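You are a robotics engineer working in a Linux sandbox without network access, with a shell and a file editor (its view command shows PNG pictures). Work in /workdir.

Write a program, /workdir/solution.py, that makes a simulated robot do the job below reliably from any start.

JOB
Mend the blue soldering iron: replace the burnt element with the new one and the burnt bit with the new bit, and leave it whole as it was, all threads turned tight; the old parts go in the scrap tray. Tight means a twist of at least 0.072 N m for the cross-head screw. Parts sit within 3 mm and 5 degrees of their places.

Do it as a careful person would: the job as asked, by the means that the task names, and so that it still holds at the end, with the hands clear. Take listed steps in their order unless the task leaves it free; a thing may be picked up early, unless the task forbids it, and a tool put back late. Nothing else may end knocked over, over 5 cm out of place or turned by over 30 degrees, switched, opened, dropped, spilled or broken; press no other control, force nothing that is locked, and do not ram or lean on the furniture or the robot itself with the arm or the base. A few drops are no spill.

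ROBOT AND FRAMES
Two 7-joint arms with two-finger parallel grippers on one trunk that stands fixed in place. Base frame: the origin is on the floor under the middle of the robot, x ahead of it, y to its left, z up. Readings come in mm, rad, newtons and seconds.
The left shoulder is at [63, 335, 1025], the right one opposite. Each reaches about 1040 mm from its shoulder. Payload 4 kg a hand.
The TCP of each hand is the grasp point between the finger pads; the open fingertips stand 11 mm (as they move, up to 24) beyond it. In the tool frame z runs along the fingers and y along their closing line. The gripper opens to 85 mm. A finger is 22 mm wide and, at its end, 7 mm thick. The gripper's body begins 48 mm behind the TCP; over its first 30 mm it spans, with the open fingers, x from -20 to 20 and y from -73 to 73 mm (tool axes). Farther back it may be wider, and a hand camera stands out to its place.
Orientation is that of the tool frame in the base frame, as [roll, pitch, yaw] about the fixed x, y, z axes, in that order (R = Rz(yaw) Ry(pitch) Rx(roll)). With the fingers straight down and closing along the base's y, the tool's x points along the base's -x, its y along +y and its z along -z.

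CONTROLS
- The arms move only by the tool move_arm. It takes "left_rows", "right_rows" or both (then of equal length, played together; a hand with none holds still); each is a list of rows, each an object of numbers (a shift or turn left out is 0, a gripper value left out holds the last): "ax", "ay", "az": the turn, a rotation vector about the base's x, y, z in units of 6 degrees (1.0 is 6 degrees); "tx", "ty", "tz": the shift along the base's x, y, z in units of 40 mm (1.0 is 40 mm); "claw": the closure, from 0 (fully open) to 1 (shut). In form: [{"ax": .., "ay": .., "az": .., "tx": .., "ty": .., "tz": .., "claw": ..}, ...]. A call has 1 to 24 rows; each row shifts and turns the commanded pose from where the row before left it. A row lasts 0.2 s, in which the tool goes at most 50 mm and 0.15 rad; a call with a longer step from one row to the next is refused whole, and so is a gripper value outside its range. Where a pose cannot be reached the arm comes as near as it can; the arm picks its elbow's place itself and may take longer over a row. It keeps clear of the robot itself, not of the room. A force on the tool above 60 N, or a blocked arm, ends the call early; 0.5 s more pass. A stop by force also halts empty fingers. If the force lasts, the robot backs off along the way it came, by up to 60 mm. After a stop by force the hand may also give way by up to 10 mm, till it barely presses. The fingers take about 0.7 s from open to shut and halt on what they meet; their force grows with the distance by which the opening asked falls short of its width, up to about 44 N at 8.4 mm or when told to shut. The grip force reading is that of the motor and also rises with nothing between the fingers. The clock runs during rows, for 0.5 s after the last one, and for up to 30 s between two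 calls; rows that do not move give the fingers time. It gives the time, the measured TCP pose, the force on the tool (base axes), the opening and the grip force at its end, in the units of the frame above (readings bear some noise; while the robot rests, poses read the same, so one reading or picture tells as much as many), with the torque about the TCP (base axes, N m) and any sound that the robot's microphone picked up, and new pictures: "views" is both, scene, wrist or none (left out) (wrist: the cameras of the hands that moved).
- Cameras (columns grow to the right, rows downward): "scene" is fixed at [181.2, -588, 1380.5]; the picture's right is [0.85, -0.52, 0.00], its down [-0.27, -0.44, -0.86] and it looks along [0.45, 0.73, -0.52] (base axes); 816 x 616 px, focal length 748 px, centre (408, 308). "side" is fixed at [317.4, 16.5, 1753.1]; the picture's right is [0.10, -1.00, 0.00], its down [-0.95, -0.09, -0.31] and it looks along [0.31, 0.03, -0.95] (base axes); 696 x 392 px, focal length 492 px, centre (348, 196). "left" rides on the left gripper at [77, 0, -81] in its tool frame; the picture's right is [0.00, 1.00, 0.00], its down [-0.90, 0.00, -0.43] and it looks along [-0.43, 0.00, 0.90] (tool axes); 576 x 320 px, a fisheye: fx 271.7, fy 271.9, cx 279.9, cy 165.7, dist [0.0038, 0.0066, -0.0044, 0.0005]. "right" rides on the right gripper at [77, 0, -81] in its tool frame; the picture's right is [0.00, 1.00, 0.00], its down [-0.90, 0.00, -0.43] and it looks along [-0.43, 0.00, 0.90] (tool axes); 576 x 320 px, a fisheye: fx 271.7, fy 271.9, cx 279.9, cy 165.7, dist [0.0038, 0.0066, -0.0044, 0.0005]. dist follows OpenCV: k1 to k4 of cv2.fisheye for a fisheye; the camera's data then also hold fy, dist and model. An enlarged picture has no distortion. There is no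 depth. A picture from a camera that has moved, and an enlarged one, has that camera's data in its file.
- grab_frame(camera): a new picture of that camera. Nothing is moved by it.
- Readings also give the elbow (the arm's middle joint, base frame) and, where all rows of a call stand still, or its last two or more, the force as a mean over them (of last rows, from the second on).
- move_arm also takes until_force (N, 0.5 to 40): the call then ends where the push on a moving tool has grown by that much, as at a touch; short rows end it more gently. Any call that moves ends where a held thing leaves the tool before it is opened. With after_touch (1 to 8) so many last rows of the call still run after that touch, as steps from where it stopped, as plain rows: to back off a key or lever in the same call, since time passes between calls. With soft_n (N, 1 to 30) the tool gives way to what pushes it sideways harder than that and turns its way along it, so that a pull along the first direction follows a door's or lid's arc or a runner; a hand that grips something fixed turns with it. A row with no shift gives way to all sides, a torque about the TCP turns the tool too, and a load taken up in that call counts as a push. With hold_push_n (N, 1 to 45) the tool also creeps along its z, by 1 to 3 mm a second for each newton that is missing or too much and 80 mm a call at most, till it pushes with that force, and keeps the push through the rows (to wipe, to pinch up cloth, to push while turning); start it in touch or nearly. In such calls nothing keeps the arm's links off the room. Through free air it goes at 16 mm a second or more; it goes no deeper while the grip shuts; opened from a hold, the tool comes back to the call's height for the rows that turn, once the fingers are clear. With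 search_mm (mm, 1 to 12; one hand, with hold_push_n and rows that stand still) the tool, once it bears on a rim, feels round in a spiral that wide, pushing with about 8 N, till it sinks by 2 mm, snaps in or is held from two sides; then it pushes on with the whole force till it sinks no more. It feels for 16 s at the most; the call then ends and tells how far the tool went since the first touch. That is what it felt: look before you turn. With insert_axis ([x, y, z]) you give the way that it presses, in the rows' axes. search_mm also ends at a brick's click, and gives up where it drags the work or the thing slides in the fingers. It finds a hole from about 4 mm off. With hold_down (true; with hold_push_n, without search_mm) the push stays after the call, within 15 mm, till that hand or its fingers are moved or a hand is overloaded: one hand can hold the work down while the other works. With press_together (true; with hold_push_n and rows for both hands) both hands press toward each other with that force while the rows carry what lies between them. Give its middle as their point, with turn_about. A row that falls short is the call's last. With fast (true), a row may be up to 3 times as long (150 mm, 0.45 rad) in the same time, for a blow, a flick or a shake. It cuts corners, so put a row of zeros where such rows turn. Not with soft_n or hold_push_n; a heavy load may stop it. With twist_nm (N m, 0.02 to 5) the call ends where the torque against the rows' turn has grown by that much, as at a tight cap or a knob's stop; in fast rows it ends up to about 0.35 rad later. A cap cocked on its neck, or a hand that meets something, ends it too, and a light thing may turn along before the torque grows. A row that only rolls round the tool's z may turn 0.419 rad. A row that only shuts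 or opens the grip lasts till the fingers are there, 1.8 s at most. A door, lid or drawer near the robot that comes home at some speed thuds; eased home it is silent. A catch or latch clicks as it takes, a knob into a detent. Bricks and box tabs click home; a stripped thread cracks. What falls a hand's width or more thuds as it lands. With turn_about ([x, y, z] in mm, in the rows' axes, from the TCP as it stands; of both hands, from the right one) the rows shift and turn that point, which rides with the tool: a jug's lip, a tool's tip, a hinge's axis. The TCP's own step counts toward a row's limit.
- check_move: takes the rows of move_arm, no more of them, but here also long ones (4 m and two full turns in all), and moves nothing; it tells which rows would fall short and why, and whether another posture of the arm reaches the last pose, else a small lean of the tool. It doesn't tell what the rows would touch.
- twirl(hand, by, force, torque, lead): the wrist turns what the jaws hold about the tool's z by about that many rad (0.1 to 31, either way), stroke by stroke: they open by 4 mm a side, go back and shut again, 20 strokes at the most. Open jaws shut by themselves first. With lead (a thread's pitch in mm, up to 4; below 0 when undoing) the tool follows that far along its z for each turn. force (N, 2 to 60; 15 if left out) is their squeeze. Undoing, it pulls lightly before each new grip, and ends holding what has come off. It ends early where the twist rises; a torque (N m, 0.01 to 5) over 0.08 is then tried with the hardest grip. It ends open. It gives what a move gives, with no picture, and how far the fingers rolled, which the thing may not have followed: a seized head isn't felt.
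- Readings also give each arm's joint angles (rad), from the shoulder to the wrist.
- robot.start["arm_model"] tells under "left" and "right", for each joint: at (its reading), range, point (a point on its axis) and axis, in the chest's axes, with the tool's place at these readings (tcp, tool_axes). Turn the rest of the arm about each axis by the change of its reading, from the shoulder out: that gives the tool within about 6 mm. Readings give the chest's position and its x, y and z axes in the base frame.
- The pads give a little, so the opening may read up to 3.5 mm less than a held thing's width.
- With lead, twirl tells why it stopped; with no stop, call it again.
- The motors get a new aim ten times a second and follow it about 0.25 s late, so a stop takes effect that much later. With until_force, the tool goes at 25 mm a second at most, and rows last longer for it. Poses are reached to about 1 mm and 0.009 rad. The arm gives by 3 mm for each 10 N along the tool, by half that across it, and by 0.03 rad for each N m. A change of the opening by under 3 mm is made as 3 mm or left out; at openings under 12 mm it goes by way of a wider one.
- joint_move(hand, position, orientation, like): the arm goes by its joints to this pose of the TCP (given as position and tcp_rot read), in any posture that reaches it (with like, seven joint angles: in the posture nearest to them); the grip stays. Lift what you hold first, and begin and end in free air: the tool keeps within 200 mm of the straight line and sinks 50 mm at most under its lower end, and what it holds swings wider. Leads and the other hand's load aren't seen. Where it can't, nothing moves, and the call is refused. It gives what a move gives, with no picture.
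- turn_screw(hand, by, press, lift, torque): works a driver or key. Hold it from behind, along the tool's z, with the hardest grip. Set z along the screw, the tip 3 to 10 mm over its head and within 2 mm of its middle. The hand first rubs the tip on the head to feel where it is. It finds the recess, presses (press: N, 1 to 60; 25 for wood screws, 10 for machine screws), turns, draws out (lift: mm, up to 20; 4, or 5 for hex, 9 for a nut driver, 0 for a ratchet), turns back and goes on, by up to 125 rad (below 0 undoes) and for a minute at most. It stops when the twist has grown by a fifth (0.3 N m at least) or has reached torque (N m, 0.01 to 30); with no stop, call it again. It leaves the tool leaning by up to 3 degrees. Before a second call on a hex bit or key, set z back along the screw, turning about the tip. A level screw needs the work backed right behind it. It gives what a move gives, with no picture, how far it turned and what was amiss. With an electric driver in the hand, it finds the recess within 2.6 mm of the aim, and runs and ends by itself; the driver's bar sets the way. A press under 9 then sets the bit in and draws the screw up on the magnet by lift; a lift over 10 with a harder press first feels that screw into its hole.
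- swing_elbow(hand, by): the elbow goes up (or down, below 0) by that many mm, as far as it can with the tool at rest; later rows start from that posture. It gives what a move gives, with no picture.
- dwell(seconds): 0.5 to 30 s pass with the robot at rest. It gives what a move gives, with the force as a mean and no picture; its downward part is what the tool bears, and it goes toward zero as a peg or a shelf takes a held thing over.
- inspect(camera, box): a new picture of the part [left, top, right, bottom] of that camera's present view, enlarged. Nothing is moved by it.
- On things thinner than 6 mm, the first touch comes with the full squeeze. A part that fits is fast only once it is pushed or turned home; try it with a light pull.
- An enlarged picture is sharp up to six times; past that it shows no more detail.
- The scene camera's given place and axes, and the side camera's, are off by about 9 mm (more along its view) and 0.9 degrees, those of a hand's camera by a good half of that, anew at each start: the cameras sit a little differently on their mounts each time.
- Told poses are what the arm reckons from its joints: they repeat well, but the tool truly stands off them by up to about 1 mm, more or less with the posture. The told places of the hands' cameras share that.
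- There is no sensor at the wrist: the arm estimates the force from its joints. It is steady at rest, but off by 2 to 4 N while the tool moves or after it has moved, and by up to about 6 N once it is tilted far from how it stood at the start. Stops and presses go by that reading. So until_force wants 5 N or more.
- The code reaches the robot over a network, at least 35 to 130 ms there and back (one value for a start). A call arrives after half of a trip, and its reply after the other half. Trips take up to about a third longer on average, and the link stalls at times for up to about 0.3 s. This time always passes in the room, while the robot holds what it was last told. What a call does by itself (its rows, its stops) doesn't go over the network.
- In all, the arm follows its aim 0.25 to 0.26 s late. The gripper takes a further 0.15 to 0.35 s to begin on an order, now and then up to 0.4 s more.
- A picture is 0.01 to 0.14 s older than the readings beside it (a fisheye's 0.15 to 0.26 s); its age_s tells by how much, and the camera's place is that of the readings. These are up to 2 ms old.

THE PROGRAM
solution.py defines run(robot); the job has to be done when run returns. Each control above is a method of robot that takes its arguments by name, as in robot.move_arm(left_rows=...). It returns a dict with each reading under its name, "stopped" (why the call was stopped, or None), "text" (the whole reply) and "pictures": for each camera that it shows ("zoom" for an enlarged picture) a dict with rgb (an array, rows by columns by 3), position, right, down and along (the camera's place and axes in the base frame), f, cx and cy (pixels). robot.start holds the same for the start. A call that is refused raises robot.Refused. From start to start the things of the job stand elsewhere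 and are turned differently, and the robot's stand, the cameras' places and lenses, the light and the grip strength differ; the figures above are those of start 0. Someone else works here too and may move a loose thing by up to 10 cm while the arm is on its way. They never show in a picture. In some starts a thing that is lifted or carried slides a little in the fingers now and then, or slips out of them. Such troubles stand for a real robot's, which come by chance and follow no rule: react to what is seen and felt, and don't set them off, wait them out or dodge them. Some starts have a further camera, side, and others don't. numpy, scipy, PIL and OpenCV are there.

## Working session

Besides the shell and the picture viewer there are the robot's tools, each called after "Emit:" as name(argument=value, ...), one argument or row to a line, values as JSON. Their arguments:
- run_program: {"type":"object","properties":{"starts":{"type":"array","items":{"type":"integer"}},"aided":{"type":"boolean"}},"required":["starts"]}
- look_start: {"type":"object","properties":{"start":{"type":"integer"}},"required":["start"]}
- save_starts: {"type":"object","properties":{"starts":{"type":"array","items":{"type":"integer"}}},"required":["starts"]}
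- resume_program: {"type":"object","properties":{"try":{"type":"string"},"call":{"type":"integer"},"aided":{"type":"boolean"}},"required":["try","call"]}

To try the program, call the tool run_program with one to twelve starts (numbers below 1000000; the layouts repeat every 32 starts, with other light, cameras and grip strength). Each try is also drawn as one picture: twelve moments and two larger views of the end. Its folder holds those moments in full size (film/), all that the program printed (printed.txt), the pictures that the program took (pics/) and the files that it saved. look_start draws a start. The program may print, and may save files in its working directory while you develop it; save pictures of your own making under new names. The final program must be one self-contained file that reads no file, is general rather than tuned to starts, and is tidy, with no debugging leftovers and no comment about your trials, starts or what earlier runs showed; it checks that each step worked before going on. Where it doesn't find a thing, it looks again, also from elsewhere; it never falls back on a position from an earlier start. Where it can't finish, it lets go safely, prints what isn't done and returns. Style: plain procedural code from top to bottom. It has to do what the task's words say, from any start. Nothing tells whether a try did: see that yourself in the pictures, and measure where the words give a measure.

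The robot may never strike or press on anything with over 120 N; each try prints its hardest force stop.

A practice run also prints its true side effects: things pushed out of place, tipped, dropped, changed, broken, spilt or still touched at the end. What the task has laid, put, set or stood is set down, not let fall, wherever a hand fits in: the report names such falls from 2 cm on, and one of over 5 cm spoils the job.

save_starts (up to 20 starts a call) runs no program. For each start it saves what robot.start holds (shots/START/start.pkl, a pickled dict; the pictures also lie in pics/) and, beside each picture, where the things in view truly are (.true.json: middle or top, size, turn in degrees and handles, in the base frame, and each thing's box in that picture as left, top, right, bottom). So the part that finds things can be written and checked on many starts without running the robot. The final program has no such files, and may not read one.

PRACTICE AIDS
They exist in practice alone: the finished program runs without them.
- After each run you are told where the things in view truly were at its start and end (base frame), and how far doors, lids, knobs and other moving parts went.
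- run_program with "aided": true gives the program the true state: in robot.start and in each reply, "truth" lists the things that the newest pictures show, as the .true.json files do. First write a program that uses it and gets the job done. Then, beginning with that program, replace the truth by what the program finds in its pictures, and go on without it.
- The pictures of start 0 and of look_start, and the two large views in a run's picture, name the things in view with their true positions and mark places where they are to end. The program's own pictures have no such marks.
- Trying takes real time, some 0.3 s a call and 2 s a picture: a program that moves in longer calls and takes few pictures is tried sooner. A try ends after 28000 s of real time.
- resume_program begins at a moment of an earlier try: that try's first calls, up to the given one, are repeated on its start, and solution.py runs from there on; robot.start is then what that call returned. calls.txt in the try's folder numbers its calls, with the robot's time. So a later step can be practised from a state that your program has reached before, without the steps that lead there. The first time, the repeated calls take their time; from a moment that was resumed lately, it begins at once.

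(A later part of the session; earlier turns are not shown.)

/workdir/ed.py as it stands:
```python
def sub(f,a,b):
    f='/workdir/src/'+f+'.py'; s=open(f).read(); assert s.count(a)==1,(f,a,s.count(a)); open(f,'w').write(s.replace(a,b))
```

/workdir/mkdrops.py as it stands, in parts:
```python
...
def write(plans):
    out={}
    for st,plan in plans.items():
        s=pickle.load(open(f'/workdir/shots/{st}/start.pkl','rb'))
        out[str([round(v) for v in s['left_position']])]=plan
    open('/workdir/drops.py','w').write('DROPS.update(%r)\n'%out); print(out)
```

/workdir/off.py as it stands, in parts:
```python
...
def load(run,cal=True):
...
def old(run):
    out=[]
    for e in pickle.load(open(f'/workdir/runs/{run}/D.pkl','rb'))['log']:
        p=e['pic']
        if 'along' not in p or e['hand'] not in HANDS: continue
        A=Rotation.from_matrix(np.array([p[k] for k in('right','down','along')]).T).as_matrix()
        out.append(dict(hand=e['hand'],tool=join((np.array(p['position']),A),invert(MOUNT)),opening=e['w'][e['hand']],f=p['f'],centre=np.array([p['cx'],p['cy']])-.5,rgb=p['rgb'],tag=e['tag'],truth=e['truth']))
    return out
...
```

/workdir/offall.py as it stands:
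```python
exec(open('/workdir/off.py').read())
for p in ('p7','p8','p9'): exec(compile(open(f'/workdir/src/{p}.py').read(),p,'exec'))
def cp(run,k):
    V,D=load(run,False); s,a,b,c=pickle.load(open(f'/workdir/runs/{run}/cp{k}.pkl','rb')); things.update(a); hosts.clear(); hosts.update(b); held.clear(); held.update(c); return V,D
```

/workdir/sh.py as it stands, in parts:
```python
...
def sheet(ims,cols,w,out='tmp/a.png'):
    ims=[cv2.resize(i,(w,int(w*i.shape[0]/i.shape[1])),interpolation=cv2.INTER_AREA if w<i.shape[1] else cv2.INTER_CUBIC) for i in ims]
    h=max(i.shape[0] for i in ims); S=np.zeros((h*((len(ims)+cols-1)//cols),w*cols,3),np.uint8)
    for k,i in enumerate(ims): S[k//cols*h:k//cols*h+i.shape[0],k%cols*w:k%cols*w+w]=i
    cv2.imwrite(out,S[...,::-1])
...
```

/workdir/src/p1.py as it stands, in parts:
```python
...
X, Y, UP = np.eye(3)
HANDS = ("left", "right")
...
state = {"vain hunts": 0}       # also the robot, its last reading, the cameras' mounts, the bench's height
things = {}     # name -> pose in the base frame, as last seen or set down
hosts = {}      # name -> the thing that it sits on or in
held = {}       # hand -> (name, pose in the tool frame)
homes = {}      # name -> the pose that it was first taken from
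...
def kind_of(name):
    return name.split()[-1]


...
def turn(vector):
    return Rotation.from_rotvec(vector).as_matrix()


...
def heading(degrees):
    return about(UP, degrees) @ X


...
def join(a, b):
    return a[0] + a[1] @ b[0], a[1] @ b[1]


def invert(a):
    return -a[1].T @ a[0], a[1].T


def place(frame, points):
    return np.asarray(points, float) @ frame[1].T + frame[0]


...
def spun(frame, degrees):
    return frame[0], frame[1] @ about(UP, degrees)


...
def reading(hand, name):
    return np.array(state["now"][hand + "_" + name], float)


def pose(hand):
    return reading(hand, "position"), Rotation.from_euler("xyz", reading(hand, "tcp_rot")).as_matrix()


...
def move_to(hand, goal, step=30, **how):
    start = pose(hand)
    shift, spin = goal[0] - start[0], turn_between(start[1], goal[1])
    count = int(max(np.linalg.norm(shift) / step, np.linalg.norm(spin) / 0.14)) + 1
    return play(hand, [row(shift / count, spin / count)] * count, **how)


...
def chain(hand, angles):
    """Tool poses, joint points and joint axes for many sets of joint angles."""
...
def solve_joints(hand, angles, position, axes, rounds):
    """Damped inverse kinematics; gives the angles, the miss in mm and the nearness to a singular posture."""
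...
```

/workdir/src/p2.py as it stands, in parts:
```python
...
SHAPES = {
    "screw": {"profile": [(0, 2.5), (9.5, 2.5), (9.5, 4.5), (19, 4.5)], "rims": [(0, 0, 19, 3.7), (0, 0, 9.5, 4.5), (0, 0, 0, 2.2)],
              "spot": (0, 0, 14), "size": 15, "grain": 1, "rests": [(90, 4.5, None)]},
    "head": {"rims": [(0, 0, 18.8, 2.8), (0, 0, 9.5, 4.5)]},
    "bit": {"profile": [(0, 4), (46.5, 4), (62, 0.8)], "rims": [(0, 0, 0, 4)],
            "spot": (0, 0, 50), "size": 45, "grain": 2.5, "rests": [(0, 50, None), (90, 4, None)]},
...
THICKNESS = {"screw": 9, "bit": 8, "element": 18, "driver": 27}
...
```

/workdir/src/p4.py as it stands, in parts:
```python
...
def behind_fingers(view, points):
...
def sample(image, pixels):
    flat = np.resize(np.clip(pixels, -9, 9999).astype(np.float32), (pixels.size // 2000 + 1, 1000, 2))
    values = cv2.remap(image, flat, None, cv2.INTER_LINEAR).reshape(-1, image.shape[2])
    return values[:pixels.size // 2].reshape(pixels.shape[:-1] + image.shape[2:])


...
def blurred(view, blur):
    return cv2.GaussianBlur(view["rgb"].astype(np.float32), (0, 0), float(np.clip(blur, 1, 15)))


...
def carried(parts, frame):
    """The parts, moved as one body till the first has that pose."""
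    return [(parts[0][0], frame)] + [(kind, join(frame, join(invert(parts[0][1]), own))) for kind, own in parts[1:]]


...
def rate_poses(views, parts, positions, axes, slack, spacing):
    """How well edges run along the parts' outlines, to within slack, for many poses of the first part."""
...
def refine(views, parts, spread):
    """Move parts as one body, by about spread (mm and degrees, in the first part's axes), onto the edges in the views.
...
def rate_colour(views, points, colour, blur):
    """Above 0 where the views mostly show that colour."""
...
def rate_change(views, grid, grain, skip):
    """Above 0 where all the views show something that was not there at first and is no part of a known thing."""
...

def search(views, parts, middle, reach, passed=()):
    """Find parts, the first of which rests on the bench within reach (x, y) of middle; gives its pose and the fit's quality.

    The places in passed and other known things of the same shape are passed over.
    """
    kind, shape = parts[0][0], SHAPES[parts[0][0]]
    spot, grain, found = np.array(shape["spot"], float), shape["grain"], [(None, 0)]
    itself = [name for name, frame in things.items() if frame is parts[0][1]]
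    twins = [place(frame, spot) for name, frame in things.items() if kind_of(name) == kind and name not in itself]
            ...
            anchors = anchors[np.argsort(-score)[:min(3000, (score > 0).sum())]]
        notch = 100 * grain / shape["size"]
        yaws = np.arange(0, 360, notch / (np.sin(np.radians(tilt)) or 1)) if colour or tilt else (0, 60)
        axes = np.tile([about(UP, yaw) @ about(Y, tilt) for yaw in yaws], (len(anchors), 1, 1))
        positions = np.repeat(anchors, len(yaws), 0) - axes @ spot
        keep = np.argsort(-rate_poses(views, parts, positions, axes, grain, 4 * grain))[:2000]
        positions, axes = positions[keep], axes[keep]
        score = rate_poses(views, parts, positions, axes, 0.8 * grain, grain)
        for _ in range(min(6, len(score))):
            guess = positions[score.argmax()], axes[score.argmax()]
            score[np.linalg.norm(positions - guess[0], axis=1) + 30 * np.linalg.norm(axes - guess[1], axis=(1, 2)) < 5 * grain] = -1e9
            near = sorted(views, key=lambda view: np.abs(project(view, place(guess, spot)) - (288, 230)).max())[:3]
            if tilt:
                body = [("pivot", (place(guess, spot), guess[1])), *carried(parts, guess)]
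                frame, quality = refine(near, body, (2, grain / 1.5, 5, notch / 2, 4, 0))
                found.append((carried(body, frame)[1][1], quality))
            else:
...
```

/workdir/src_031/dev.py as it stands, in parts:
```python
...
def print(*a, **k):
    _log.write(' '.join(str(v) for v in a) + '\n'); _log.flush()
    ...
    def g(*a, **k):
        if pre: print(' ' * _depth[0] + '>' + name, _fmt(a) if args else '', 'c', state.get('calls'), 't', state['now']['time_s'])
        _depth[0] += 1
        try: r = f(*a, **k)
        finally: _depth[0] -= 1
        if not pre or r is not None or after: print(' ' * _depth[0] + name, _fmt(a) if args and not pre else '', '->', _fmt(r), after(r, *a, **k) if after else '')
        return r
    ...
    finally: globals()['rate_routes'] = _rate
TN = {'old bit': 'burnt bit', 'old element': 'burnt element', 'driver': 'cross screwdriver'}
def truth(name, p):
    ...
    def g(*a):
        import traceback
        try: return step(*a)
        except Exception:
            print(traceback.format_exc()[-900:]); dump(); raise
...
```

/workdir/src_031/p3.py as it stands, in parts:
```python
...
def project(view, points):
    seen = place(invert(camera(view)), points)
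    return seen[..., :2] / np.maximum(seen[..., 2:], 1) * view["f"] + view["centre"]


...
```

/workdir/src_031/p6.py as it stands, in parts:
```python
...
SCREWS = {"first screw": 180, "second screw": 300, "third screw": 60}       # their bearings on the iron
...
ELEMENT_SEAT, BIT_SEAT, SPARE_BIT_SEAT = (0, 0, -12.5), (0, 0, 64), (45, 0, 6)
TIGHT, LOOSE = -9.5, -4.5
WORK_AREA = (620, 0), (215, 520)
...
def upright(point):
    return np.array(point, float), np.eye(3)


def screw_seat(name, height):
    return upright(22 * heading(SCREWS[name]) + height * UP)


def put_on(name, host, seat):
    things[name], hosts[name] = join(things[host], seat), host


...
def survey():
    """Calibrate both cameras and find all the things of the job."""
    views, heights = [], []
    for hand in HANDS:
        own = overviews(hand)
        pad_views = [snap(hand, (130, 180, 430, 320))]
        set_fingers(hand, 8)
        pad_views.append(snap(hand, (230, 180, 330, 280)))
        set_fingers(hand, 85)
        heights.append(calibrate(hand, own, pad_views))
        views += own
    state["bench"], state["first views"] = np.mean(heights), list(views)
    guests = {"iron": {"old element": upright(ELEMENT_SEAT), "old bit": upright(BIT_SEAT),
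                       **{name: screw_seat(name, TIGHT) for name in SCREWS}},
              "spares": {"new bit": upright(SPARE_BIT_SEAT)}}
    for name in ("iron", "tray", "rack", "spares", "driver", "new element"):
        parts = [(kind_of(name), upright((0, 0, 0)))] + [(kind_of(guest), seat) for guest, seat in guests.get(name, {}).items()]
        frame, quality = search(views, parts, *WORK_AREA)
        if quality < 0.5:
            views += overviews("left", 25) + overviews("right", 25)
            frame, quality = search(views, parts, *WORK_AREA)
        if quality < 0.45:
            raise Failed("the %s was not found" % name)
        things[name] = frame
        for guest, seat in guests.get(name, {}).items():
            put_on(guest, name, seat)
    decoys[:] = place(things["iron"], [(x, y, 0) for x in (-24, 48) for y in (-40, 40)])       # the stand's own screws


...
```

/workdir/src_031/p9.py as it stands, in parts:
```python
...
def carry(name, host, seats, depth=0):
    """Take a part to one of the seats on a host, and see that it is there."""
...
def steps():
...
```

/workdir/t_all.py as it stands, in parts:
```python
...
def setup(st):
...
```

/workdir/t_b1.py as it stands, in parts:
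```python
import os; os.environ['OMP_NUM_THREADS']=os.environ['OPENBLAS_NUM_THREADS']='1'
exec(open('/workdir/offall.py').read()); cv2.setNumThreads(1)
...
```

View /workdir/tmp/a.png

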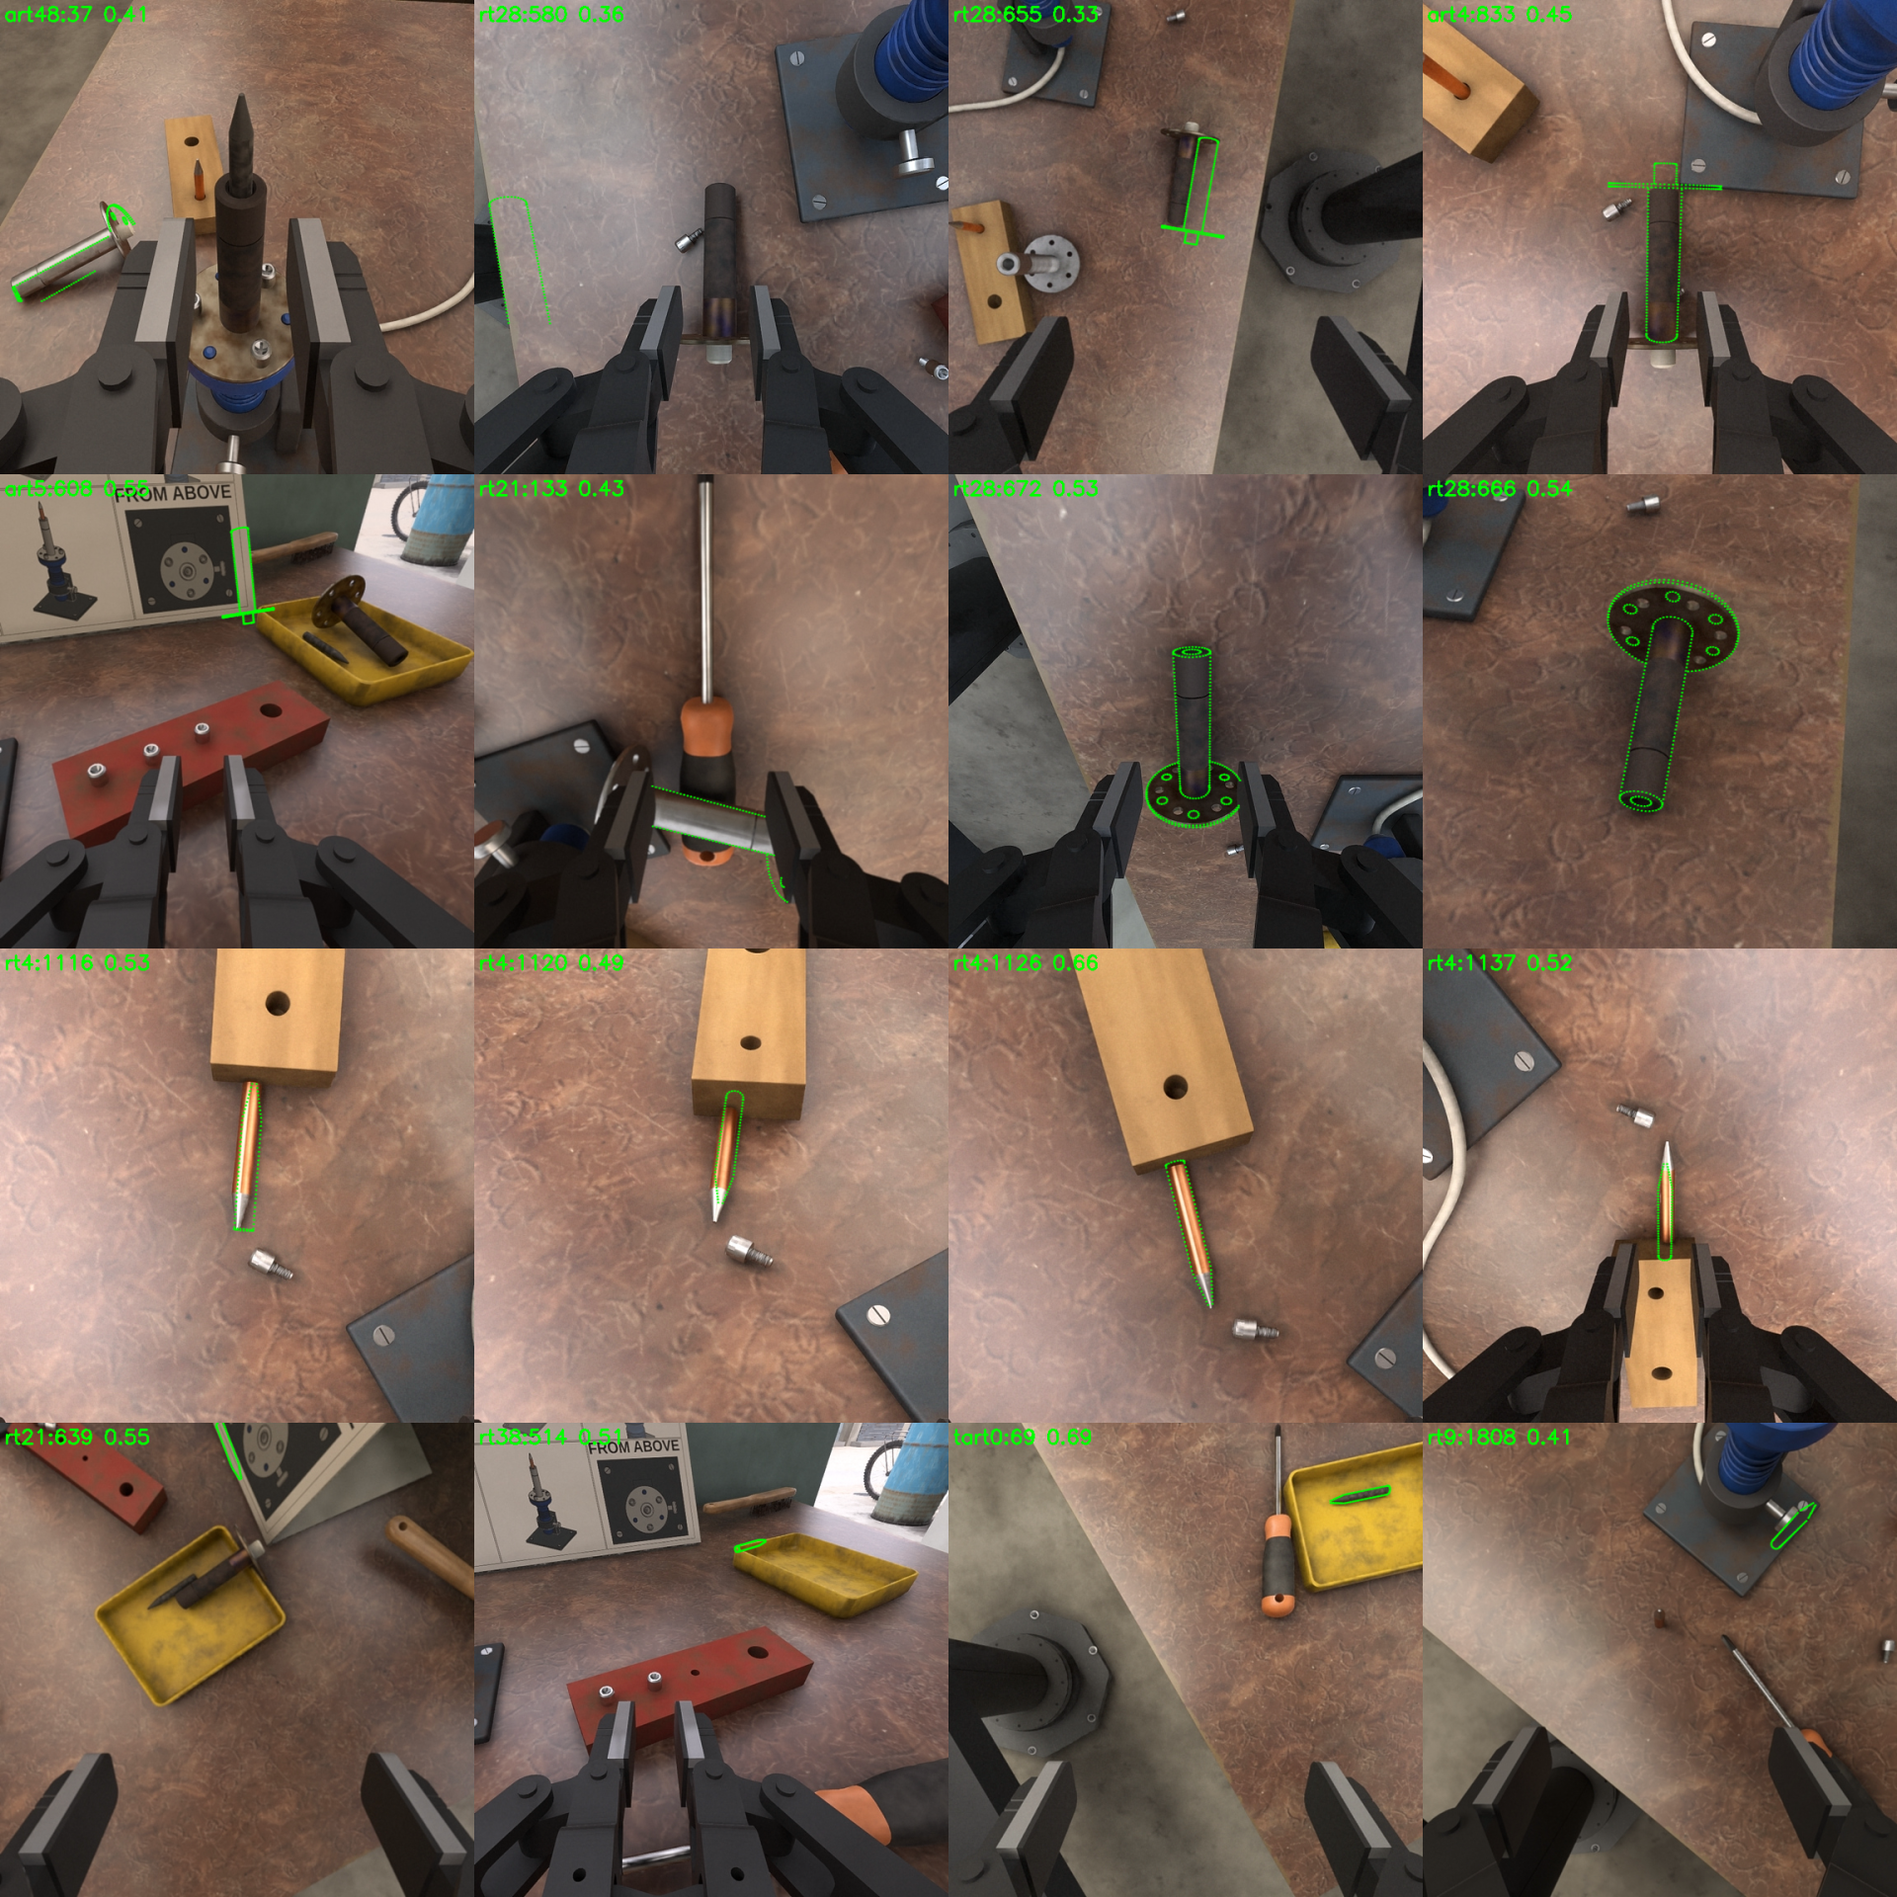

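```bash
cd /workdir && cat > t_b2.py <<'E'
exec(open('/workdir/offall.py').read())
V,D=load('031_start4',False); V={v['n']:v for v in V}
things.update(V[1112]['things']); c=np.array([637,208,744.])
f,q=search([V[1112]],[('bit',upright(c))],c[:2],(50,50)); print(f[0],f[1][:,2],q)
ims=[]
for n in (1116,1120,1126,1130,1137,1140):
    v=V[n]; g,q=refine([v],[('bit',f)],(.7,.7,1,.5,.5,0)); print(n,g[0],q,[float(rate_poses([v],[('bit',g)],g[0][None],g[1][None],s,2.5)[0].round(1)) for s in (2.5,2,1,.5)])
    h,q=search([v],[('bit',upright(c))],c[:2],(50,50)); print('    ',h[0],q,[float(rate_poses([v],[('bit',h)],h[0][None],h[1][None],s,2.5)[0].round(1)) for s in (2.5,2,1,.5)])
    grid=np.dstack(np.meshgrid(np.arange(590,690,2.5),np.arange(160,260,2.5),[state['bench']+2.5]))
    ch=rate_change([v],grid,2.5,[]); ims.append(cv2.resize(np.clip(np.dstack([ch*600,ch*600,(ch>0)*255]),0,255).astype(np.uint8),(300,300),interpolation=cv2.INTER_NEAREST))
sheet(ims,6,300,'tmp/a.png')
E
python t_b2.py
```

```text
[655.16 234.44 744.24] [-0.59 -0.81  0.  ] 0.8427007933596878
1116 [655.01 234.47 744.24] 0.5207234268878729 [46.3, 46.3, 37.9, 32.2]
     [619.86 182.01 744.57] 0.5355041223564369 [38.1, 38.1, 37.7, 32.1]
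1120 [655.86 233.89 744.14] 0.39450867052023125 [45.5, 42.6, 31.6, 25.2]
     [661.72 238.93 744.31] 0.4741575754418665 [23.3, 25.2, 23.5, 22.3]
1126 [654.86 234.3  744.2 ] 0.6004447739065976 [48.8, 48.8, 47.8, 39.2]
     [655.32 235.49 744.01] 0.5782060785767236 [51.7, 51.7, 45.5, 38.3]
1130 [655.45 234.11 744.15] 0.4689312979394201 [47.7, 47.7, 33.2, 27.8]
     [658.1  234.82 743.78] 0.4398287088809498 [36.1, 36.1, 32.2, 28.8]
1137 [655.53 234.3  744.28] 0.4670781626993296 [48.5, 48.5, 30.3, 30.3]
     [655.4  235.38 743.32] 0.4280496712929145 [47.1, 47.1, 34.0, 34.0]
1140 [655.44 234.23 744.24] 0.358600583090379 [48.6, 44.4, 30.6, 30.6]
     [657.6  234.27 743.6 ] 0.5072886297376094 [38.4, 36.5, 32.4, 32.4]
```

```bash
cd /workdir && python - <<'E'
from ed import sub
s=open('src/p4.py').read()
a=s.index('def search(views'); b=s.index('        for _ in range(min(6, len(score))):')
head='''def refine_loose(views, parts, spread):
    """Refine the pose of a thing that rests on the bench, turning it about its middle.

    A bit's flanks mirror the bench, so its quality goes half by the edges at a coarser blur.
    """
    kind, frame = parts[0]
    body = [("pivot", join(frame, (np.array(SHAPES[kind]["spot"]), np.eye(3)))), *parts]
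    pivot, quality = refine(views, body, spread)
    frame = carried(body, pivot)[1][1]
    if kind == "bit":
        quality = (quality + rate_poses(views, parts, frame[0][None], frame[1][None], 2, 2.5)[0] / len(views) / 65) / 2
    return frame, quality


'''
tail='''        near, fits = None, []
        for _ in range(min(6, len(score))):
            guess = positions[score.argmax()], axes[score.argmax()]
            score[np.linalg.norm(positions - guess[0], axis=1) + 30 * np.linalg.norm(axes - guess[1], axis=(1, 2)) < 5 * grain] = -1e9
            near = sorted(views, key=lambda view: np.abs(project(view, place(guess, spot)) - (288, 230)).max())[:3]
            spread = (2, grain / 1.5, 5, notch / 2, 4, 0) if tilt else (grain / 1.5, grain / 1.5, 2, 0, 0, 15 if "profile" in shape else 3)
            found.append(refine_loose(near, carried(parts, guess), spread))
            if "edges" in shape:        # it looks much the same from both ends
                found.append(refine(near, carried(parts, spun(found[-1][0], 180)), (1, 1, 1, 0, 0, 1)))
    return max(found, key=lambda each: each[1])
'''.replace("        near, fits = None, []\n","")
open('src/p4.py','w').write(s[:a]+head+s[a:b]+tail)
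E
time python t_bench.py bit 8
```

```text
90 old bit [ 665 -165  748] 90:  54 0.82(2)
90 old bit [ 667 -165  748] 90:  69 X0.67(6)  75 X0.85(4)
90 old bit [ 530 -163  748] 90:  93 X0.73(4)
90 old bit [561 -67 748] 90:  567 0.87(0)
90 old bit [ 594 -155  748] 90:  1068 0.77(2)
011 old bit [ 609 -402  748] 90:  70 0.79(1)  653 0.77(1)  682 0.78(0)  715 0.67(0)  742 0.81(0)  744 0.80(0)  746 0.79(0)  749 0.78(0)
038 old bit [ 771 -248  748] 90:  53 0.82(1)  480 X0.42(189)  514 X0.45(125)  547 X0.41(148)  575 0.83(1)  616 X0.49(41)  672 X0.51(145)
121 old bit [ 719 -327  748] 90:  52 0.82(0)  118 0.78(1)
121 old bit [ 720 -322  748] 90:  639 X0.60(163)  649 0.73(1)  653 0.66(1)  659 X0.50(15)  790 0.51(0)  812 0.75(0)  816 X0.45(133)  1165 0.79(0)
121 new bit [540  23 771] 0:  1211 X0.70(60)  1213 X0.71(55)  1215 0.74(1)  1220 X0.76(64)
128 old bit [587 -79 744] 90:  50 0.82(1)  52 0.77(2)  54 0.71(1)  60 0.87(1)
128 old bit [ 655 -409  748] 90:  74 0.82(1)  688 0.78(3)  741 0.66(1)  795 0.81(1)  799 0.69(1)  838 0.82(1)  1478 0.77(1)  1507 0.72(1)
128 new bit [619 110 771] 0:  1141 0.57(1)  1143 0.52(1)  1145 0.71(1)  1150 0.64(0)
14 old bit [606  25 771] 0:  55 0.79(1)  57 0.49(0)  59 0.89(1)  65 0.81(1)
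14 old bit [ 745 -329  748] 90:  85 0.81(1)  556 0.84(2)  976 0.84(2)
14 new bit [637 208 744] 90:  1112 0.79(1)  1116 0.61(2)  1120 0.53(1)  1126 0.70(1)  1130 0.48(2)  1137 0.58(2)  1140 0.54(1)  1147 X0.52(116)
19 new bit [476  55 771] 0:  1808 X0.31(76)  1809 0.37(2)  1811 0.81(3)
good 53.0 of 69 good>0.5 50 bad>0.45 12 time 0.9009764090828274
real	0m35.515s
user	1m5.031s
sys	0m1.559s
```

```bash
cd /workdir && python - <<'E'
from ed import sub
sub('p4','''        quality = (quality + rate_poses(views, parts, frame[0][None], frame[1][None], 2, 2.5)[0] / len(views) / 65) / 2
''','''        coarse = rate_poses(views, parts, frame[0][None], frame[1][None], 2, 2.5)[0] / len(views) / 65
        quality = max(quality, (quality + coarse) / 2)
''')
sub('p4',"A bit's flanks mirror the bench, so its quality goes half by the edges at a coarser blur.","A lying bit's flanks mirror the bench, so its edges at a coarser blur count for its quality too.")
sub('p6',"near = refine([view], parts, (2, 2, 2, lean, lean, 10 if","near = refine_loose([view], parts, (2, 2, 2, lean, lean, 10 if")
E
time python t_bench.py bit 8 | tail -12; python t_bench.py driver 4; cat t_sv.py
```

```text
038 old bit [ 771 -248  748] 90:  53 0.88(1)  480 X0.44(189)  514 X0.51(125)  547 X0.43(168)  575 0.91(1)  616 X0.53(41)  672 X0.51(145)
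121 old bit [ 719 -327  748] 90:  52 0.88(0)  118 0.87(1)
121 old bit [ 720 -322  748] 90:  639 X0.60(163)  649 0.79(1)  653 0.80(1)  659 X0.56(15)  790 0.59(0)  812 0.85(0)  816 X0.45(133)  1165 0.91(0)
121 new bit [540  23 771] 0:  1211 0.72(1)  1213 X0.71(55)  1215 0.87(1)  1220 X0.76(64)
128 old bit [587 -79 744] 90:  50 0.88(1)  52 0.85(2)  54 0.84(1)  60 0.91(1)
128 old bit [ 655 -409  748] 90:  74 0.91(1)  688 0.86(3)  741 0.68(1)  795 0.88(1)  799 0.77(1)  838 0.87(1)  1478 0.83(1)  1507 0.79(1)
128 new bit [619 110 771] 0:  1141 0.65(1)  1143 0.60(1)  1145 0.85(1)  1150 0.75(0)
14 old bit [606  25 771] 0:  55 0.79(1)  57 0.49(0)  59 0.90(1)  65 0.81(1)
14 old bit [ 745 -329  748] 90:  85 0.89(1)  556 0.91(2)  976 0.90(2)
14 new bit [637 208 744] 90:  1112 0.82(1)  1116 0.61(2)  1120 0.53(1)  1126 0.70(1)  1130 X0.54(9)  1137 0.58(2)  1140 0.54(1)  1147 X0.52(116)
19 new bit [476  55 771] 0:  1808 X0.37(76)  1809 X0.39(95)  1811 0.87(3)
good 52.0 of 69 good>0.5 51 bad>0.45 12 time 0.8872590721517369
80 driver [ 489 -123  755] 0:  1217 0.51(1)
90 driver [ 577 -143  755] 0:  69 0.68(4)  71 0.73(3)  75 0.72(3)
90 driver [479 -57 755] 0:  93 0.62(2)
90 driver [ 490 -125  755] 0:  1068 0.59(0)
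917 driver [ 438 -100  752] 101:  504 0.50(4)  507 X0.55(15)  511 0.43(5)
927 driver [492 -95 755] 0:  657 X0.26(26)  659 X0.18(25)  667 0.62(2)  669 0.58(1)
927 driver [490 -97 755] 0:  694 0.62(1)  701 X0.25(15)  708 0.61(1)  710 0.63(1)
030 driver [446 -97 755] 22:  75 0.68(2)  79 0.65(2)  89 0.60(3)  96 0.64(1)
121 driver [525 -79 748] 170:  72 0.48(1)  92 0.51(1)  100 0.57(0)  133 0.50(0)
14 driver [ 534 -179  748] 173:  107 0.70(1)  109 0.68(1)  111 0.64(2)  116 0.60(1)
good 25.0 of 29 good>0.5 21 bad>0.45 1 time 0.9693804198297961
exec(open('/workdir/offall.py').read())
for run in sys.argv[1:]:
    V,D=load(run,False); things.clear(); out=[]
    for n in ('tray','rack'):
        t=time.time(); f,q=search(state['first views'],[(n,upright((0,0,0)))],*WORK_AREA); out.append((n,f[0].round(),round(bearing(f[1][:,0])),round(float(q),2),round(time.time()-t)))
    print(run,out)
real	0m36.014s
user	1m4.143s
sys	0m1.425s
```

```bash
cd /workdir && python - <<'E'
from ed import sub
sub('p2','[(0, 50, None), (24, 48, None), (85, 34, None), (103.5, 20, None)]','[(0, 50, None), (103.5, 20, None), (24, 48, None), (85, 34, None)]')
sub('p4','''        anchors = grid[free] + height * UP
''','''        if kind == "element" and max(quality for _, quality in found) > 0.65:
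            break
        anchors = grid[free] + height * UP
''')
sub('p9','SHAPES[kind]["rests"][-1]','SHAPES[kind]["rests"][1]') if False else None
E
grep -n '"rests"\]' src/p*.py; cat > t_sv.py <<'E'
import os; os.environ['OMP_NUM_THREADS']=os.environ['OPENBLAS_NUM_THREADS']='1'
exec(open('/workdir/offall.py').read()); cv2.setNumThreads(1)
from multiprocessing import Pool
def job(run):
    V,D=cp(run,1); old=dict(things); things.clear(); out=''
    guests = {"iron": {"old element": upright(ELEMENT_SEAT), "old bit": upright(BIT_SEAT), **{name: screw_seat(name, TIGHT) for name in SCREWS}}, "spares": {"new bit": upright(SPARE_BIT_SEAT)}}
    for name in ("iron", "tray", "rack", "spares", "driver", "new element"):
        parts = [(kind_of(name), upright((0, 0, 0)))] + [(kind_of(guest), seat) for guest, seat in guests.get(name, {}).items()]
        t=time.time(); f,q=search(state['first views'],parts,*WORK_AREA); things[name]=f
        for guest, seat in guests.get(name, {}).items(): put_on(guest, name, seat)
        out+=' | %s %.2f d%.1f a%.0f t%.0f'%(name[-4:],q,np.linalg.norm(f[0]-old[name][0]),np.degrees(np.arccos(np.clip(f[1][:,2*(name in('driver','new element'))]@old[name][1][:,2*(name in('driver','new element'))],-1,1))),time.time()-t)
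    print(run,out,flush=True)
with Pool(2) as P: P.map(job,sys.argv[1:],1)
E
time python t_sv.py 028_start0 028_start1 028_start2 028_start5 029_start17 029_start27 029_start6 030_start11 030_start30 030_start38 030_start48 031_start21 031_start28 031_start4 031_start9 027_start3
```

```text
src/p4.py:302:    for tilt, height, colour in shape["rests"]:
src/p9.py:7:    (tilt, height, _), length = SHAPES[kind]["rests"][-1], SHAPES[kind]["profile"][-1][0]
028_start0  | iron 0.69 d0.0 a0 t6 | tray 0.92 d0.2 a0 t3 | rack 0.93 d0.0 a0 t4 | ares 0.96 d0.2 a0 t4 | iver 0.79 d1.7 a2 t5 | ment 0.71 d0.0 a0 t3
028_start2  | iron 0.73 d0.0 a0 t6 | tray 0.86 d0.2 a0 t3 | rack 0.94 d0.0 a0 t3 | ares 0.95 d0.0 a0 t4 | iver 0.69 d2.1 a1 t6 | ment 0.82 d0.0 a0 t3
028_start1  | iron 0.72 d0.0 a0 t7 | tray 0.98 d0.1 a180 t3 | rack 0.97 d0.0 a0 t4 | ares 0.95 d0.2 a0 t4 | iver 0.69 d0.4 a0 t7 | ment 0.69 d0.9 a1 t28
028_start5  | iron 0.61 d0.0 a0 t7 | tray 0.92 d0.0 a0 t3 | rack 0.97 d0.0 a0 t3 | ares 0.94 d0.0 a0 t4 | iver 0.66 d3.4 a3 t4 | ment 0.80 d0.0 a0 t4
029_start17  | iron 0.64 d0.0 a0 t6 | tray 0.93 d0.2 a180 t3 | rack 0.95 d1.1 a0 t4 | ares 0.96 d0.1 a0 t4 | iver 0.75 d1.6 a1 t5 | ment 0.77 d0.0 a0 t4
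029_start27  | iron 0.72 d0.0 a0 t7 | tray 0.98 d0.0 a180 t3 | rack 0.96 d0.3 a0 t4 | ares 0.95 d0.0 a0 t4 | iver 0.76 d1.7 a1 t5 | ment 0.76 d0.0 a0 t3
029_start6  | iron 0.75 d0.0 a0 t7 | tray 0.95 d0.0 a0 t3 | rack 0.78 d0.1 a0 t4 | ares 0.95 d0.0 a0 t5 | iver 0.72 d0.5 a0 t13 | ment 0.79 d0.0 a0 t4
030_start11  | iron 0.64 d0.1 a0 t7 | tray 0.86 d0.0 a180 t3 | rack 0.97 d0.0 a0 t4 | ares 0.95 d0.0 a0 t4 | iver 0.73 d0.2 a0 t3 | ment 0.76 d0.0 a0 t4
030_start30  | iron 0.70 d0.0 a0 t7 | tray 0.87 d0.0 a0 t3 | rack 0.95 d0.6 a0 t4 | ares 0.94 d0.1 a0 t4 | iver 0.69 d3.6 a1 t9 | ment 0.84 d0.0 a0 t3
030_start38  | iron 0.73 d0.0 a0 t7 | tray 0.97 d0.0 a0 t3 | rack 0.97 d0.0 a180 t4 | ares 0.93 d0.0 a0 t4 | iver 0.70 d0.9 a1 t4 | ment 0.76 d0.0 a0 t3
031_start21  | iron 0.69 d0.0 a0 t7 | tray 0.79 d0.1 a0 t3 | rack 0.96 d0.0 a0 t4 | ares 0.95 d0.1 a0 t4 | iver 0.62 d0.1 a0 t8 | ment 0.76 d0.0 a0 t4
030_start48  | iron 0.72 d0.0 a0 t6 | tray 0.99 d0.0 a0 t3 | rack 0.98 d0.0 a0 t4 | ares 0.94 d0.0 a0 t4 | iver 0.75 d0.5 a0 t13 | ment 0.75 d0.2 a0 t27
031_start28  | iron 0.70 d0.0 a0 t7 | tray 0.80 d0.0 a0 t3 | rack 0.97 d0.0 a0 t4 | ares 0.95 d0.2 a0 t4 | iver 0.72 d1.0 a1 t4 | ment 0.76 d0.0 a0 t4
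031_start4  | iron 0.74 d0.0 a0 t7 | tray 0.84 d0.0 a0 t3 | rack 0.96 d0.0 a0 t4 | ares 0.96 d0.0 a0 t4 | iver 0.79 d1.5 a1 t5 | ment 0.84 d0.0 a0 t4
031_start9  | iron 0.68 d0.0 a0 t6 | tray 0.98 d0.0 a0 t3 | rack 0.97 d0.1 a0 t4 | ares 0.94 d0.1 a0 t4 | iver 0.82 d2.2 a2 t13 | ment 0.89 d0.1 a0 t4
027_start3  | iron 0.70 d0.0 a0 t7 | tray 0.94 d0.6 a180 t3 | rack 0.97 d0.2 a0 t4 | ares 0.93 d0.0 a0 t4 | iver 0.71 d2.1 a1 t3 | ment 0.77 d0.0 a0 t3
real	4m14.986s
user	8m14.489s
sys	0m3.056s
```

```bash
cd /workdir && python - <<'E'
from ed import sub
sub('p9','SHAPES[kind]["rests"][-1]','SHAPES[kind]["rests"][1]')
sub('p2','"grey": (0.04, 0.06, 0.15)}','"blue": (-0.4, -0.6, 0.45)}')
E
grep -n '"grey"' src/p*.py; cat > t_bare.py <<'E'
exec(open('/workdir/offall.py').read())
for run in ('028_start0','028_start1','028_start5','029_start17','029_start6','030_start30','030_start38','030_start48','031_start21','031_start28','031_start4','031_start9'):
    V,D=load(run,False); F=pickle.load(open(f'runs/{run}/F.pkl','rb')); N={v['n']:v for v in V}; out={True:[],False:[]}
    for k,(ns,tools,parts,spread,(fr,q),th,he) in enumerate(F):
        if parts[0][0]=='iron' and N[ns[0]]['tag'] in('6','7'):
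            v=N[ns[0]]; pts=place(fr,[18*heading(b) for b in range(0,360,15)])
            on=any(np.linalg.norm(np.array(t['centre'])-fr[0]-36*UP)<12 for n in('burnt element','new element') for t in v['true'].get(n,[]))
            out[on].append('%s:%.2f/q%.2f'%(v['tag'],rate_colour([v],pts,'blue',1).mean(),q))
    print(run,'ON',out[True][:4],'BARE',out[False][:5])
E
python t_bare.py
```

```text
028_start0 ON ['6:-0.30/q0.83', '7:-0.30/q0.83'] BARE ['7:0.93/q0.78', '7:0.94/q0.83', '7:0.93/q0.82', '7:0.93/q0.80', '7:0.93/q0.81']
028_start1 ON ['6:-0.30/q0.87', '7:-0.30/q0.72'] BARE ['7:0.90/q0.67']
028_start5 ON ['6:-0.30/q0.86', '7:-0.30/q0.76'] BARE ['7:0.95/q0.87']
029_start17 ON ['6:-0.30/q0.86', '7:-0.30/q0.74'] BARE ['7:0.48/q0.77']
029_start6 ON ['6:-0.30/q0.85', '7:-0.30/q0.81'] BARE ['7:0.93/q0.88']
030_start30 ON ['6:-0.30/q0.81', '7:-0.30/q0.75'] BARE ['7:0.09/q0.81']
030_start38 ON ['6:-0.30/q0.87', '7:-0.30/q0.81'] BARE ['7:0.76/q0.81']
030_start48 ON ['6:-0.30/q0.91', '7:-0.30/q0.79'] BARE ['7:0.78/q0.82']
031_start21 ON ['6:-0.30/q0.91'] BARE []
031_start28 ON ['6:-0.30/q0.89'] BARE []
031_start4 ON ['6:-0.30/q0.88', '7:-0.30/q0.75'] BARE ['6:0.63/q0.47', '6:0.62/q0.48', '6:0.63/q0.48', '6:0.63/q0.48', '6:0.62/q0.48']
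031_start9 ON ['6:-0.30/q0.89'] BARE ['6:0.53/q0.44', '6:0.59/q0.42', '6:0.62/q0.41', '6:0.70/q0.44', '6:0.74/q0.41']
```

```bash
cd /workdir && cat > t_bare2.py <<'E'
exec(open('/workdir/offall.py').read())
for run in ('028_start0','028_start1','029_start17','030_start30','030_start38','030_start48','031_start4','031_start9'):
    V,D=load(run,False); F=pickle.load(open(f'runs/{run}/F.pkl','rb')); N={v['n']:v for v in V}; out={True:[],False:[]}
    for k,(ns,tools,parts,spread,(fr,q),th,he) in enumerate(F):
        if parts[0][0]=='iron' and N[ns[0]]['tag'] in('6','7'):
            v=N[ns[0]]; pts=place(fr,[18*heading(b) for b in range(0,360,15)])
            on=any(np.linalg.norm(np.array(t['centre'])-fr[0]-36*UP)<12 for n in('burnt element','new element') for t in v['true'].get(n,[]))
            out[on].append('%s:%s h%.1f'%(v['tag'],np.median(-np.diff(np.log(sample(blurred(v,3),project(v,pts))+5)),0),behind_fingers(v,pts).mean()))
    print(run,'ON',out[True][:4],'BARE',out[False][:2])
E
python t_bare2.py
```

```text
028_start0 ON ['6:[0.12 0.2 ] h0.0', '7:[-0.03 -0.02] h0.0'] BARE ['7:[-0.51 -0.58] h0.0', '7:[-0.5  -0.58] h0.0']
028_start1 ON ['6:[0.15 0.26] h0.0', '7:[0.02 0.07] h0.0'] BARE ['7:[-0.37 -0.46] h0.0']
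029_start17 ON ['6:[0.14 0.16] h0.0', '7:[-0.01 -0.01] h0.0'] BARE ['7:[-0.17 -0.36] h0.0']
030_start30 ON ['6:[0.14 0.19] h0.0', '7:[0.03 0.04] h0.0'] BARE ['7:[-0.1  -0.29] h0.0']
030_start38 ON ['6:[0.14 0.14] h0.0', '7:[ 0.   -0.03] h0.0'] BARE ['7:[-0.36 -0.56] h0.0']
030_start48 ON ['6:[0.18 0.23] h0.0', '7:[0.05 0.05] h0.0'] BARE ['7:[-0.28 -0.46] h0.0']
031_start4 ON ['6:[0.12 0.14] h0.0', '7:[0.18 0.21] h0.0'] BARE ['6:[-0.22 -0.4 ] h0.0', '6:[-0.21 -0.39] h0.0']
031_start9 ON ['6:[0.11 0.2 ] h0.0'] BARE ['6:[-0.22 -0.37] h0.0', '6:[-0.24 -0.39] h0.0']
```

```bash
cd /workdir && cat t_all.py; cat t_way.py | head -30
```

```text
exec(open('/workdir/offall.py').read())
import warnings; warnings.simplefilter('ignore')
def setup(st):
    s=pickle.load(open(f'/workdir/shots/{st}/start.pkl','rb')); T={}
    for f in glob.glob(f'/workdir/shots/{st}/pics/*.true.json'):
        j=json.load(open(f)); j=j if isinstance(j,list) else j.get('things',j)
        for t in j: T[t['name']]=[t]
    state.clear(); things.clear(); hosts.clear(); held.clear()
    state.update(now=dict(s),arms=s['arm_model'],bench=740.,mounts={h:MOUNT for h in HANDS})
    F=true_frames(T)
    if 'new element' not in F and 'new element' in T:
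        t=T['new element'][0]; R=about(UP,t['yaw'])@about(Y,103.5); F['new element']=(np.array(t['centre'])-R[:,2]*49-UP*8,R)
    dice=np.random.default_rng(st); I=F['iron'][0]
    F.setdefault('rack',(np.array([dice.uniform(630,770),I[1]-dice.uniform(130,200),740]),about(UP,dice.uniform(-125,-50))))
    F.setdefault('spares',(np.array([dice.uniform(525,750),I[1]+dice.uniform(180,290),740]),about(UP,dice.uniform(-125,-50))))
    things.update(F)
    put_on('old element','iron',upright(ELEMENT_SEAT)); put_on('old bit','iron',upright(BIT_SEAT))
    for n in SCREWS: put_on(n,'iron',screw_seat(n,LOOSE))
    if 'spares' in things: put_on('new bit','spares',upright(SPARE_BIT_SEAT))
    for h in HANDS:
        c,p=rate_routes(h,[[(np.array([380, 430 * SIDE[h], state["bench"] + 380]), tool_axes(side, 10))] for side in (120,180,240)],85)
        state['now'][h+'_joint angles']=p[c.argmin()]
    return T
def step(name,host,seats,depth=0):
    if name not in things or host not in things: return '%s: n/a'%name[:7]
    c,h,g=choose_grip(name,[join(things[host],s) for s in seats],HANDS)
    hosts.pop(name,None); things[name]=join(things[host],seats[0])
    if depth: hosts[name]=host
    return '%.1f%s'%(c,h[0])
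if __name__=='__main__':
  for st in map(int,sys.argv[1:]):
    T=setup(st); t=time.time()
    out=[step('old bit','tray',tray_seats('bit',-30))]
    out.append('drv %.1f'%choose_grip('driver',(),['right'])[0] if 'driver' in things else 'n/a')
    for n,x in zip(SCREWS,(-60,-30,0)): out.append(step(n,'rack',[upright((x,0,12.5))],9.5))
    out.append(step("old element", "tray", tray_seats("element", 14)))
    out.append(step("new element", "iron", [upright(ELEMENT_SEAT)], 10.5))
    for n in reversed(SCREWS): out.append(step(n,'iron',[screw_seat(n,LOOSE)],4.5))
    out.append(step("new bit", "iron", [upright(BIT_SEAT)], 22.5))
    print(st,things['iron'][0][:2],things['rack'][0][:2].round(),out,'%.0fs'%(time.time()-t),flush=True)
exec(open('/workdir/off.py').read())
for p in ('p7','p8','p9'): exec(open(f'/workdir/src/{p}.py').read())
V,D=load('023_start2',False); things.update(D['things']); held.update(D['held'])
name='second screw'; choices,routes=ways_to_set(name,held['right'][1],[join(things['iron'],screw_seat(name,LOOSE))])
c,p=rate_routes('right',routes,17); print(c); print(p); print(reading('right','joint angles'))
def call(name,**a): print(name,np.round(a['like'],2),np.round(a['position'])); return {'stopped':None}
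_c=clearance
def clearance(*a,**k):
    r=_c(*a,**k); print('room',r.min().round(1),r.argmin(),len(r)); return r
t=time.time(); travel('right',p[c.argmin()]); print(time.time()-t)
```

```bash
cd /workdir && python - <<'E'
from ed import sub
sub('p2','"blue": (-0.4, -0.6, 0.45)}','"blue": (-0.3, -0.55, 0.48)}')
sub('p6','''def sight(hand, name, rise=0):''','''def iron_is_bare(view):
    """Whether the iron shows its blue top, with no element on it."""
    points = place(things["iron"], [18 * heading(degrees) for degrees in range(0, 360, 15)])
    return rate_colour([view], points, "blue", 1).sum() > 0


def sight(hand, name, rise=0):''')
sub('p6','frame, quality = refine([view], parts, (2, 2, 2, 0, 0, 0.7))','frame, quality = refine([view], parts[:1] if iron_is_bare(view) else parts, (2, 2, 2, 0, 0, 0.7))')
sub('p6','''    if quality > 0.27:
        things[name] = frame
    return quality > 0.27
''','''    seen = quality > 0.27 and not (hosts[name] == "iron" and iron_is_bare(view))
    if seen:
        things[name] = frame
    return seen
''')
E
cat > t_kin.py <<'E'
import os; os.environ['OMP_NUM_THREADS']=os.environ['OPENBLAS_NUM_THREADS']='1'
exec(open('/workdir/t_all.py').read().split("if __name__")[0]); cv2.setNumThreads(1)
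from multiprocessing import Pool
WAY=[]
def setq(h,q):
    at,fa,_,_=chain(h,q[None]); n=state['now']; n[h+'_joint angles']=q; n[h+'_position']=at[0]; n[h+'_tcp_rot']=Rotation.from_matrix(fa[0]).as_euler('xyz')
def joint_step(h,q):
    if h in held: WAY.append(chain(h,np.linspace(reading(h,'joint angles'),q,12))[0]); state['dq']+=np.abs(q-reading(h,'joint angles')).max()
    setq(h,q); return True
def play(h,rows,**k):
    p,R=pose(h); q=reading(h,'joint angles')[None]
    for r in rows:
        p=p+40*np.array([r[a] for a in('tx','ty','tz')]); R=turn(np.radians(6)*np.array([r[a] for a in('ax','ay','az')]))@R
        q=solve_joints(h,q,p[None],R[None],3)[0]
    setq(h,q[0])
def set_fingers(h,o): state['now'][h+'_gripper_width']=max(o,THICKNESS[kind_of(state['name'])])
def confirm(*a): return True
def see_grasp(*a,**k): return True
def lower_into(h,goal,d): move_to(h,join(goal,invert(held[h][1]))); return True
def job(st):
    setup(st); homes.clear(); out=[]
    for h in HANDS: setq(h,reading(h,'joint angles'))
    for title,f,a in steps():
        if f is take_out: f,a=carry,(a[0],'rack',[upright((a[1],0,12.5))],9.5)
        if f is not carry or a[0] not in things or a[1] not in things: continue
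        state['name']=a[0]; WAY.clear(); state['dq']=0; t=time.time()
        try: carry(*a)
        except Failed as e: out.append((st,title,999,999,999,999,999,0)); held.clear(); continue
        P=np.vstack(WAY); lo=np.minimum(P[[0,-1]].min(0),(470,-400,0)); hi=np.maximum(P[[0,-1]].max(0),(780,400,0))
        out.append((st,title,np.linalg.norm((P-np.clip(P,lo,hi))[:,:2],axis=1).max(),P[:,2].max(),np.linalg.norm(np.diff(P,axis=0),axis=1).sum(),state['dq'],len(WAY),time.time()-t))
    return out
with Pool(2) as P: R=sum(P.map(job,[int(a) for a in sys.argv[1:]],1),[])
A=np.array([r[2:] for r in R]); ok=A[:,0]<999; print('failed',[r[:2] for r in R if r[2]==999])
for t in dict.fromkeys(r[1] for r in R):
    a=np.array([r[2:] for r in R if r[1]==t and r[2]<999]); print('%-32s stray %3.0f max %3.0f  z %4.0f len %4.0f dq %.1f steps %.1f t %.0f'%(t,a[:,0].mean(),a[:,0].max(),*a[:,1:].mean(0)))
print('ALL',A[ok].mean(0),'stray>40:',(A[ok,0]>40).mean())
E
time python t_kin.py 0 1 2 3 5 6 9 11 17 21 27 30
```

```text
failed []
scrapping the burnt bit          stray  31 max 150  z 1062 len  749 dq 2.4 steps 4.5 t 3
taking out the first screw       stray   2 max  18  z 1017 len  505 dq 1.7 steps 3.3 t 4
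taking out the second screw      stray   0 max   0  z  946 len  356 dq 1.4 steps 2.3 t 3
taking out the third screw       stray  24 max  80  z 1084 len 1036 dq 4.6 steps 6.2 t 3
scrapping the burnt element      stray  16 max 185  z  994 len  561 dq 2.1 steps 4.8 t 3
fitting the new element          stray  75 max 210  z 1048 len  761 dq 2.3 steps 3.8 t 4
putting in the third screw       stray   4 max  51  z 1070 len  965 dq 4.2 steps 6.5 t 3
putting in the second screw      stray  36 max 212  z  972 len  549 dq 1.8 steps 2.8 t 3
putting in the first screw       stray   7 max  55  z 1068 len  834 dq 3.9 steps 5.3 t 3
fitting the new bit              stray   0 max   0  z  975 len  324 dq 0.7 steps 1.5 t 6
ALL [  19.47 1023.71  664.01    2.5     4.1     3.62] stray>40: 0.14166666666666666
real	3m41.800s
user	7m2.838s
sys	0m9.078s
```

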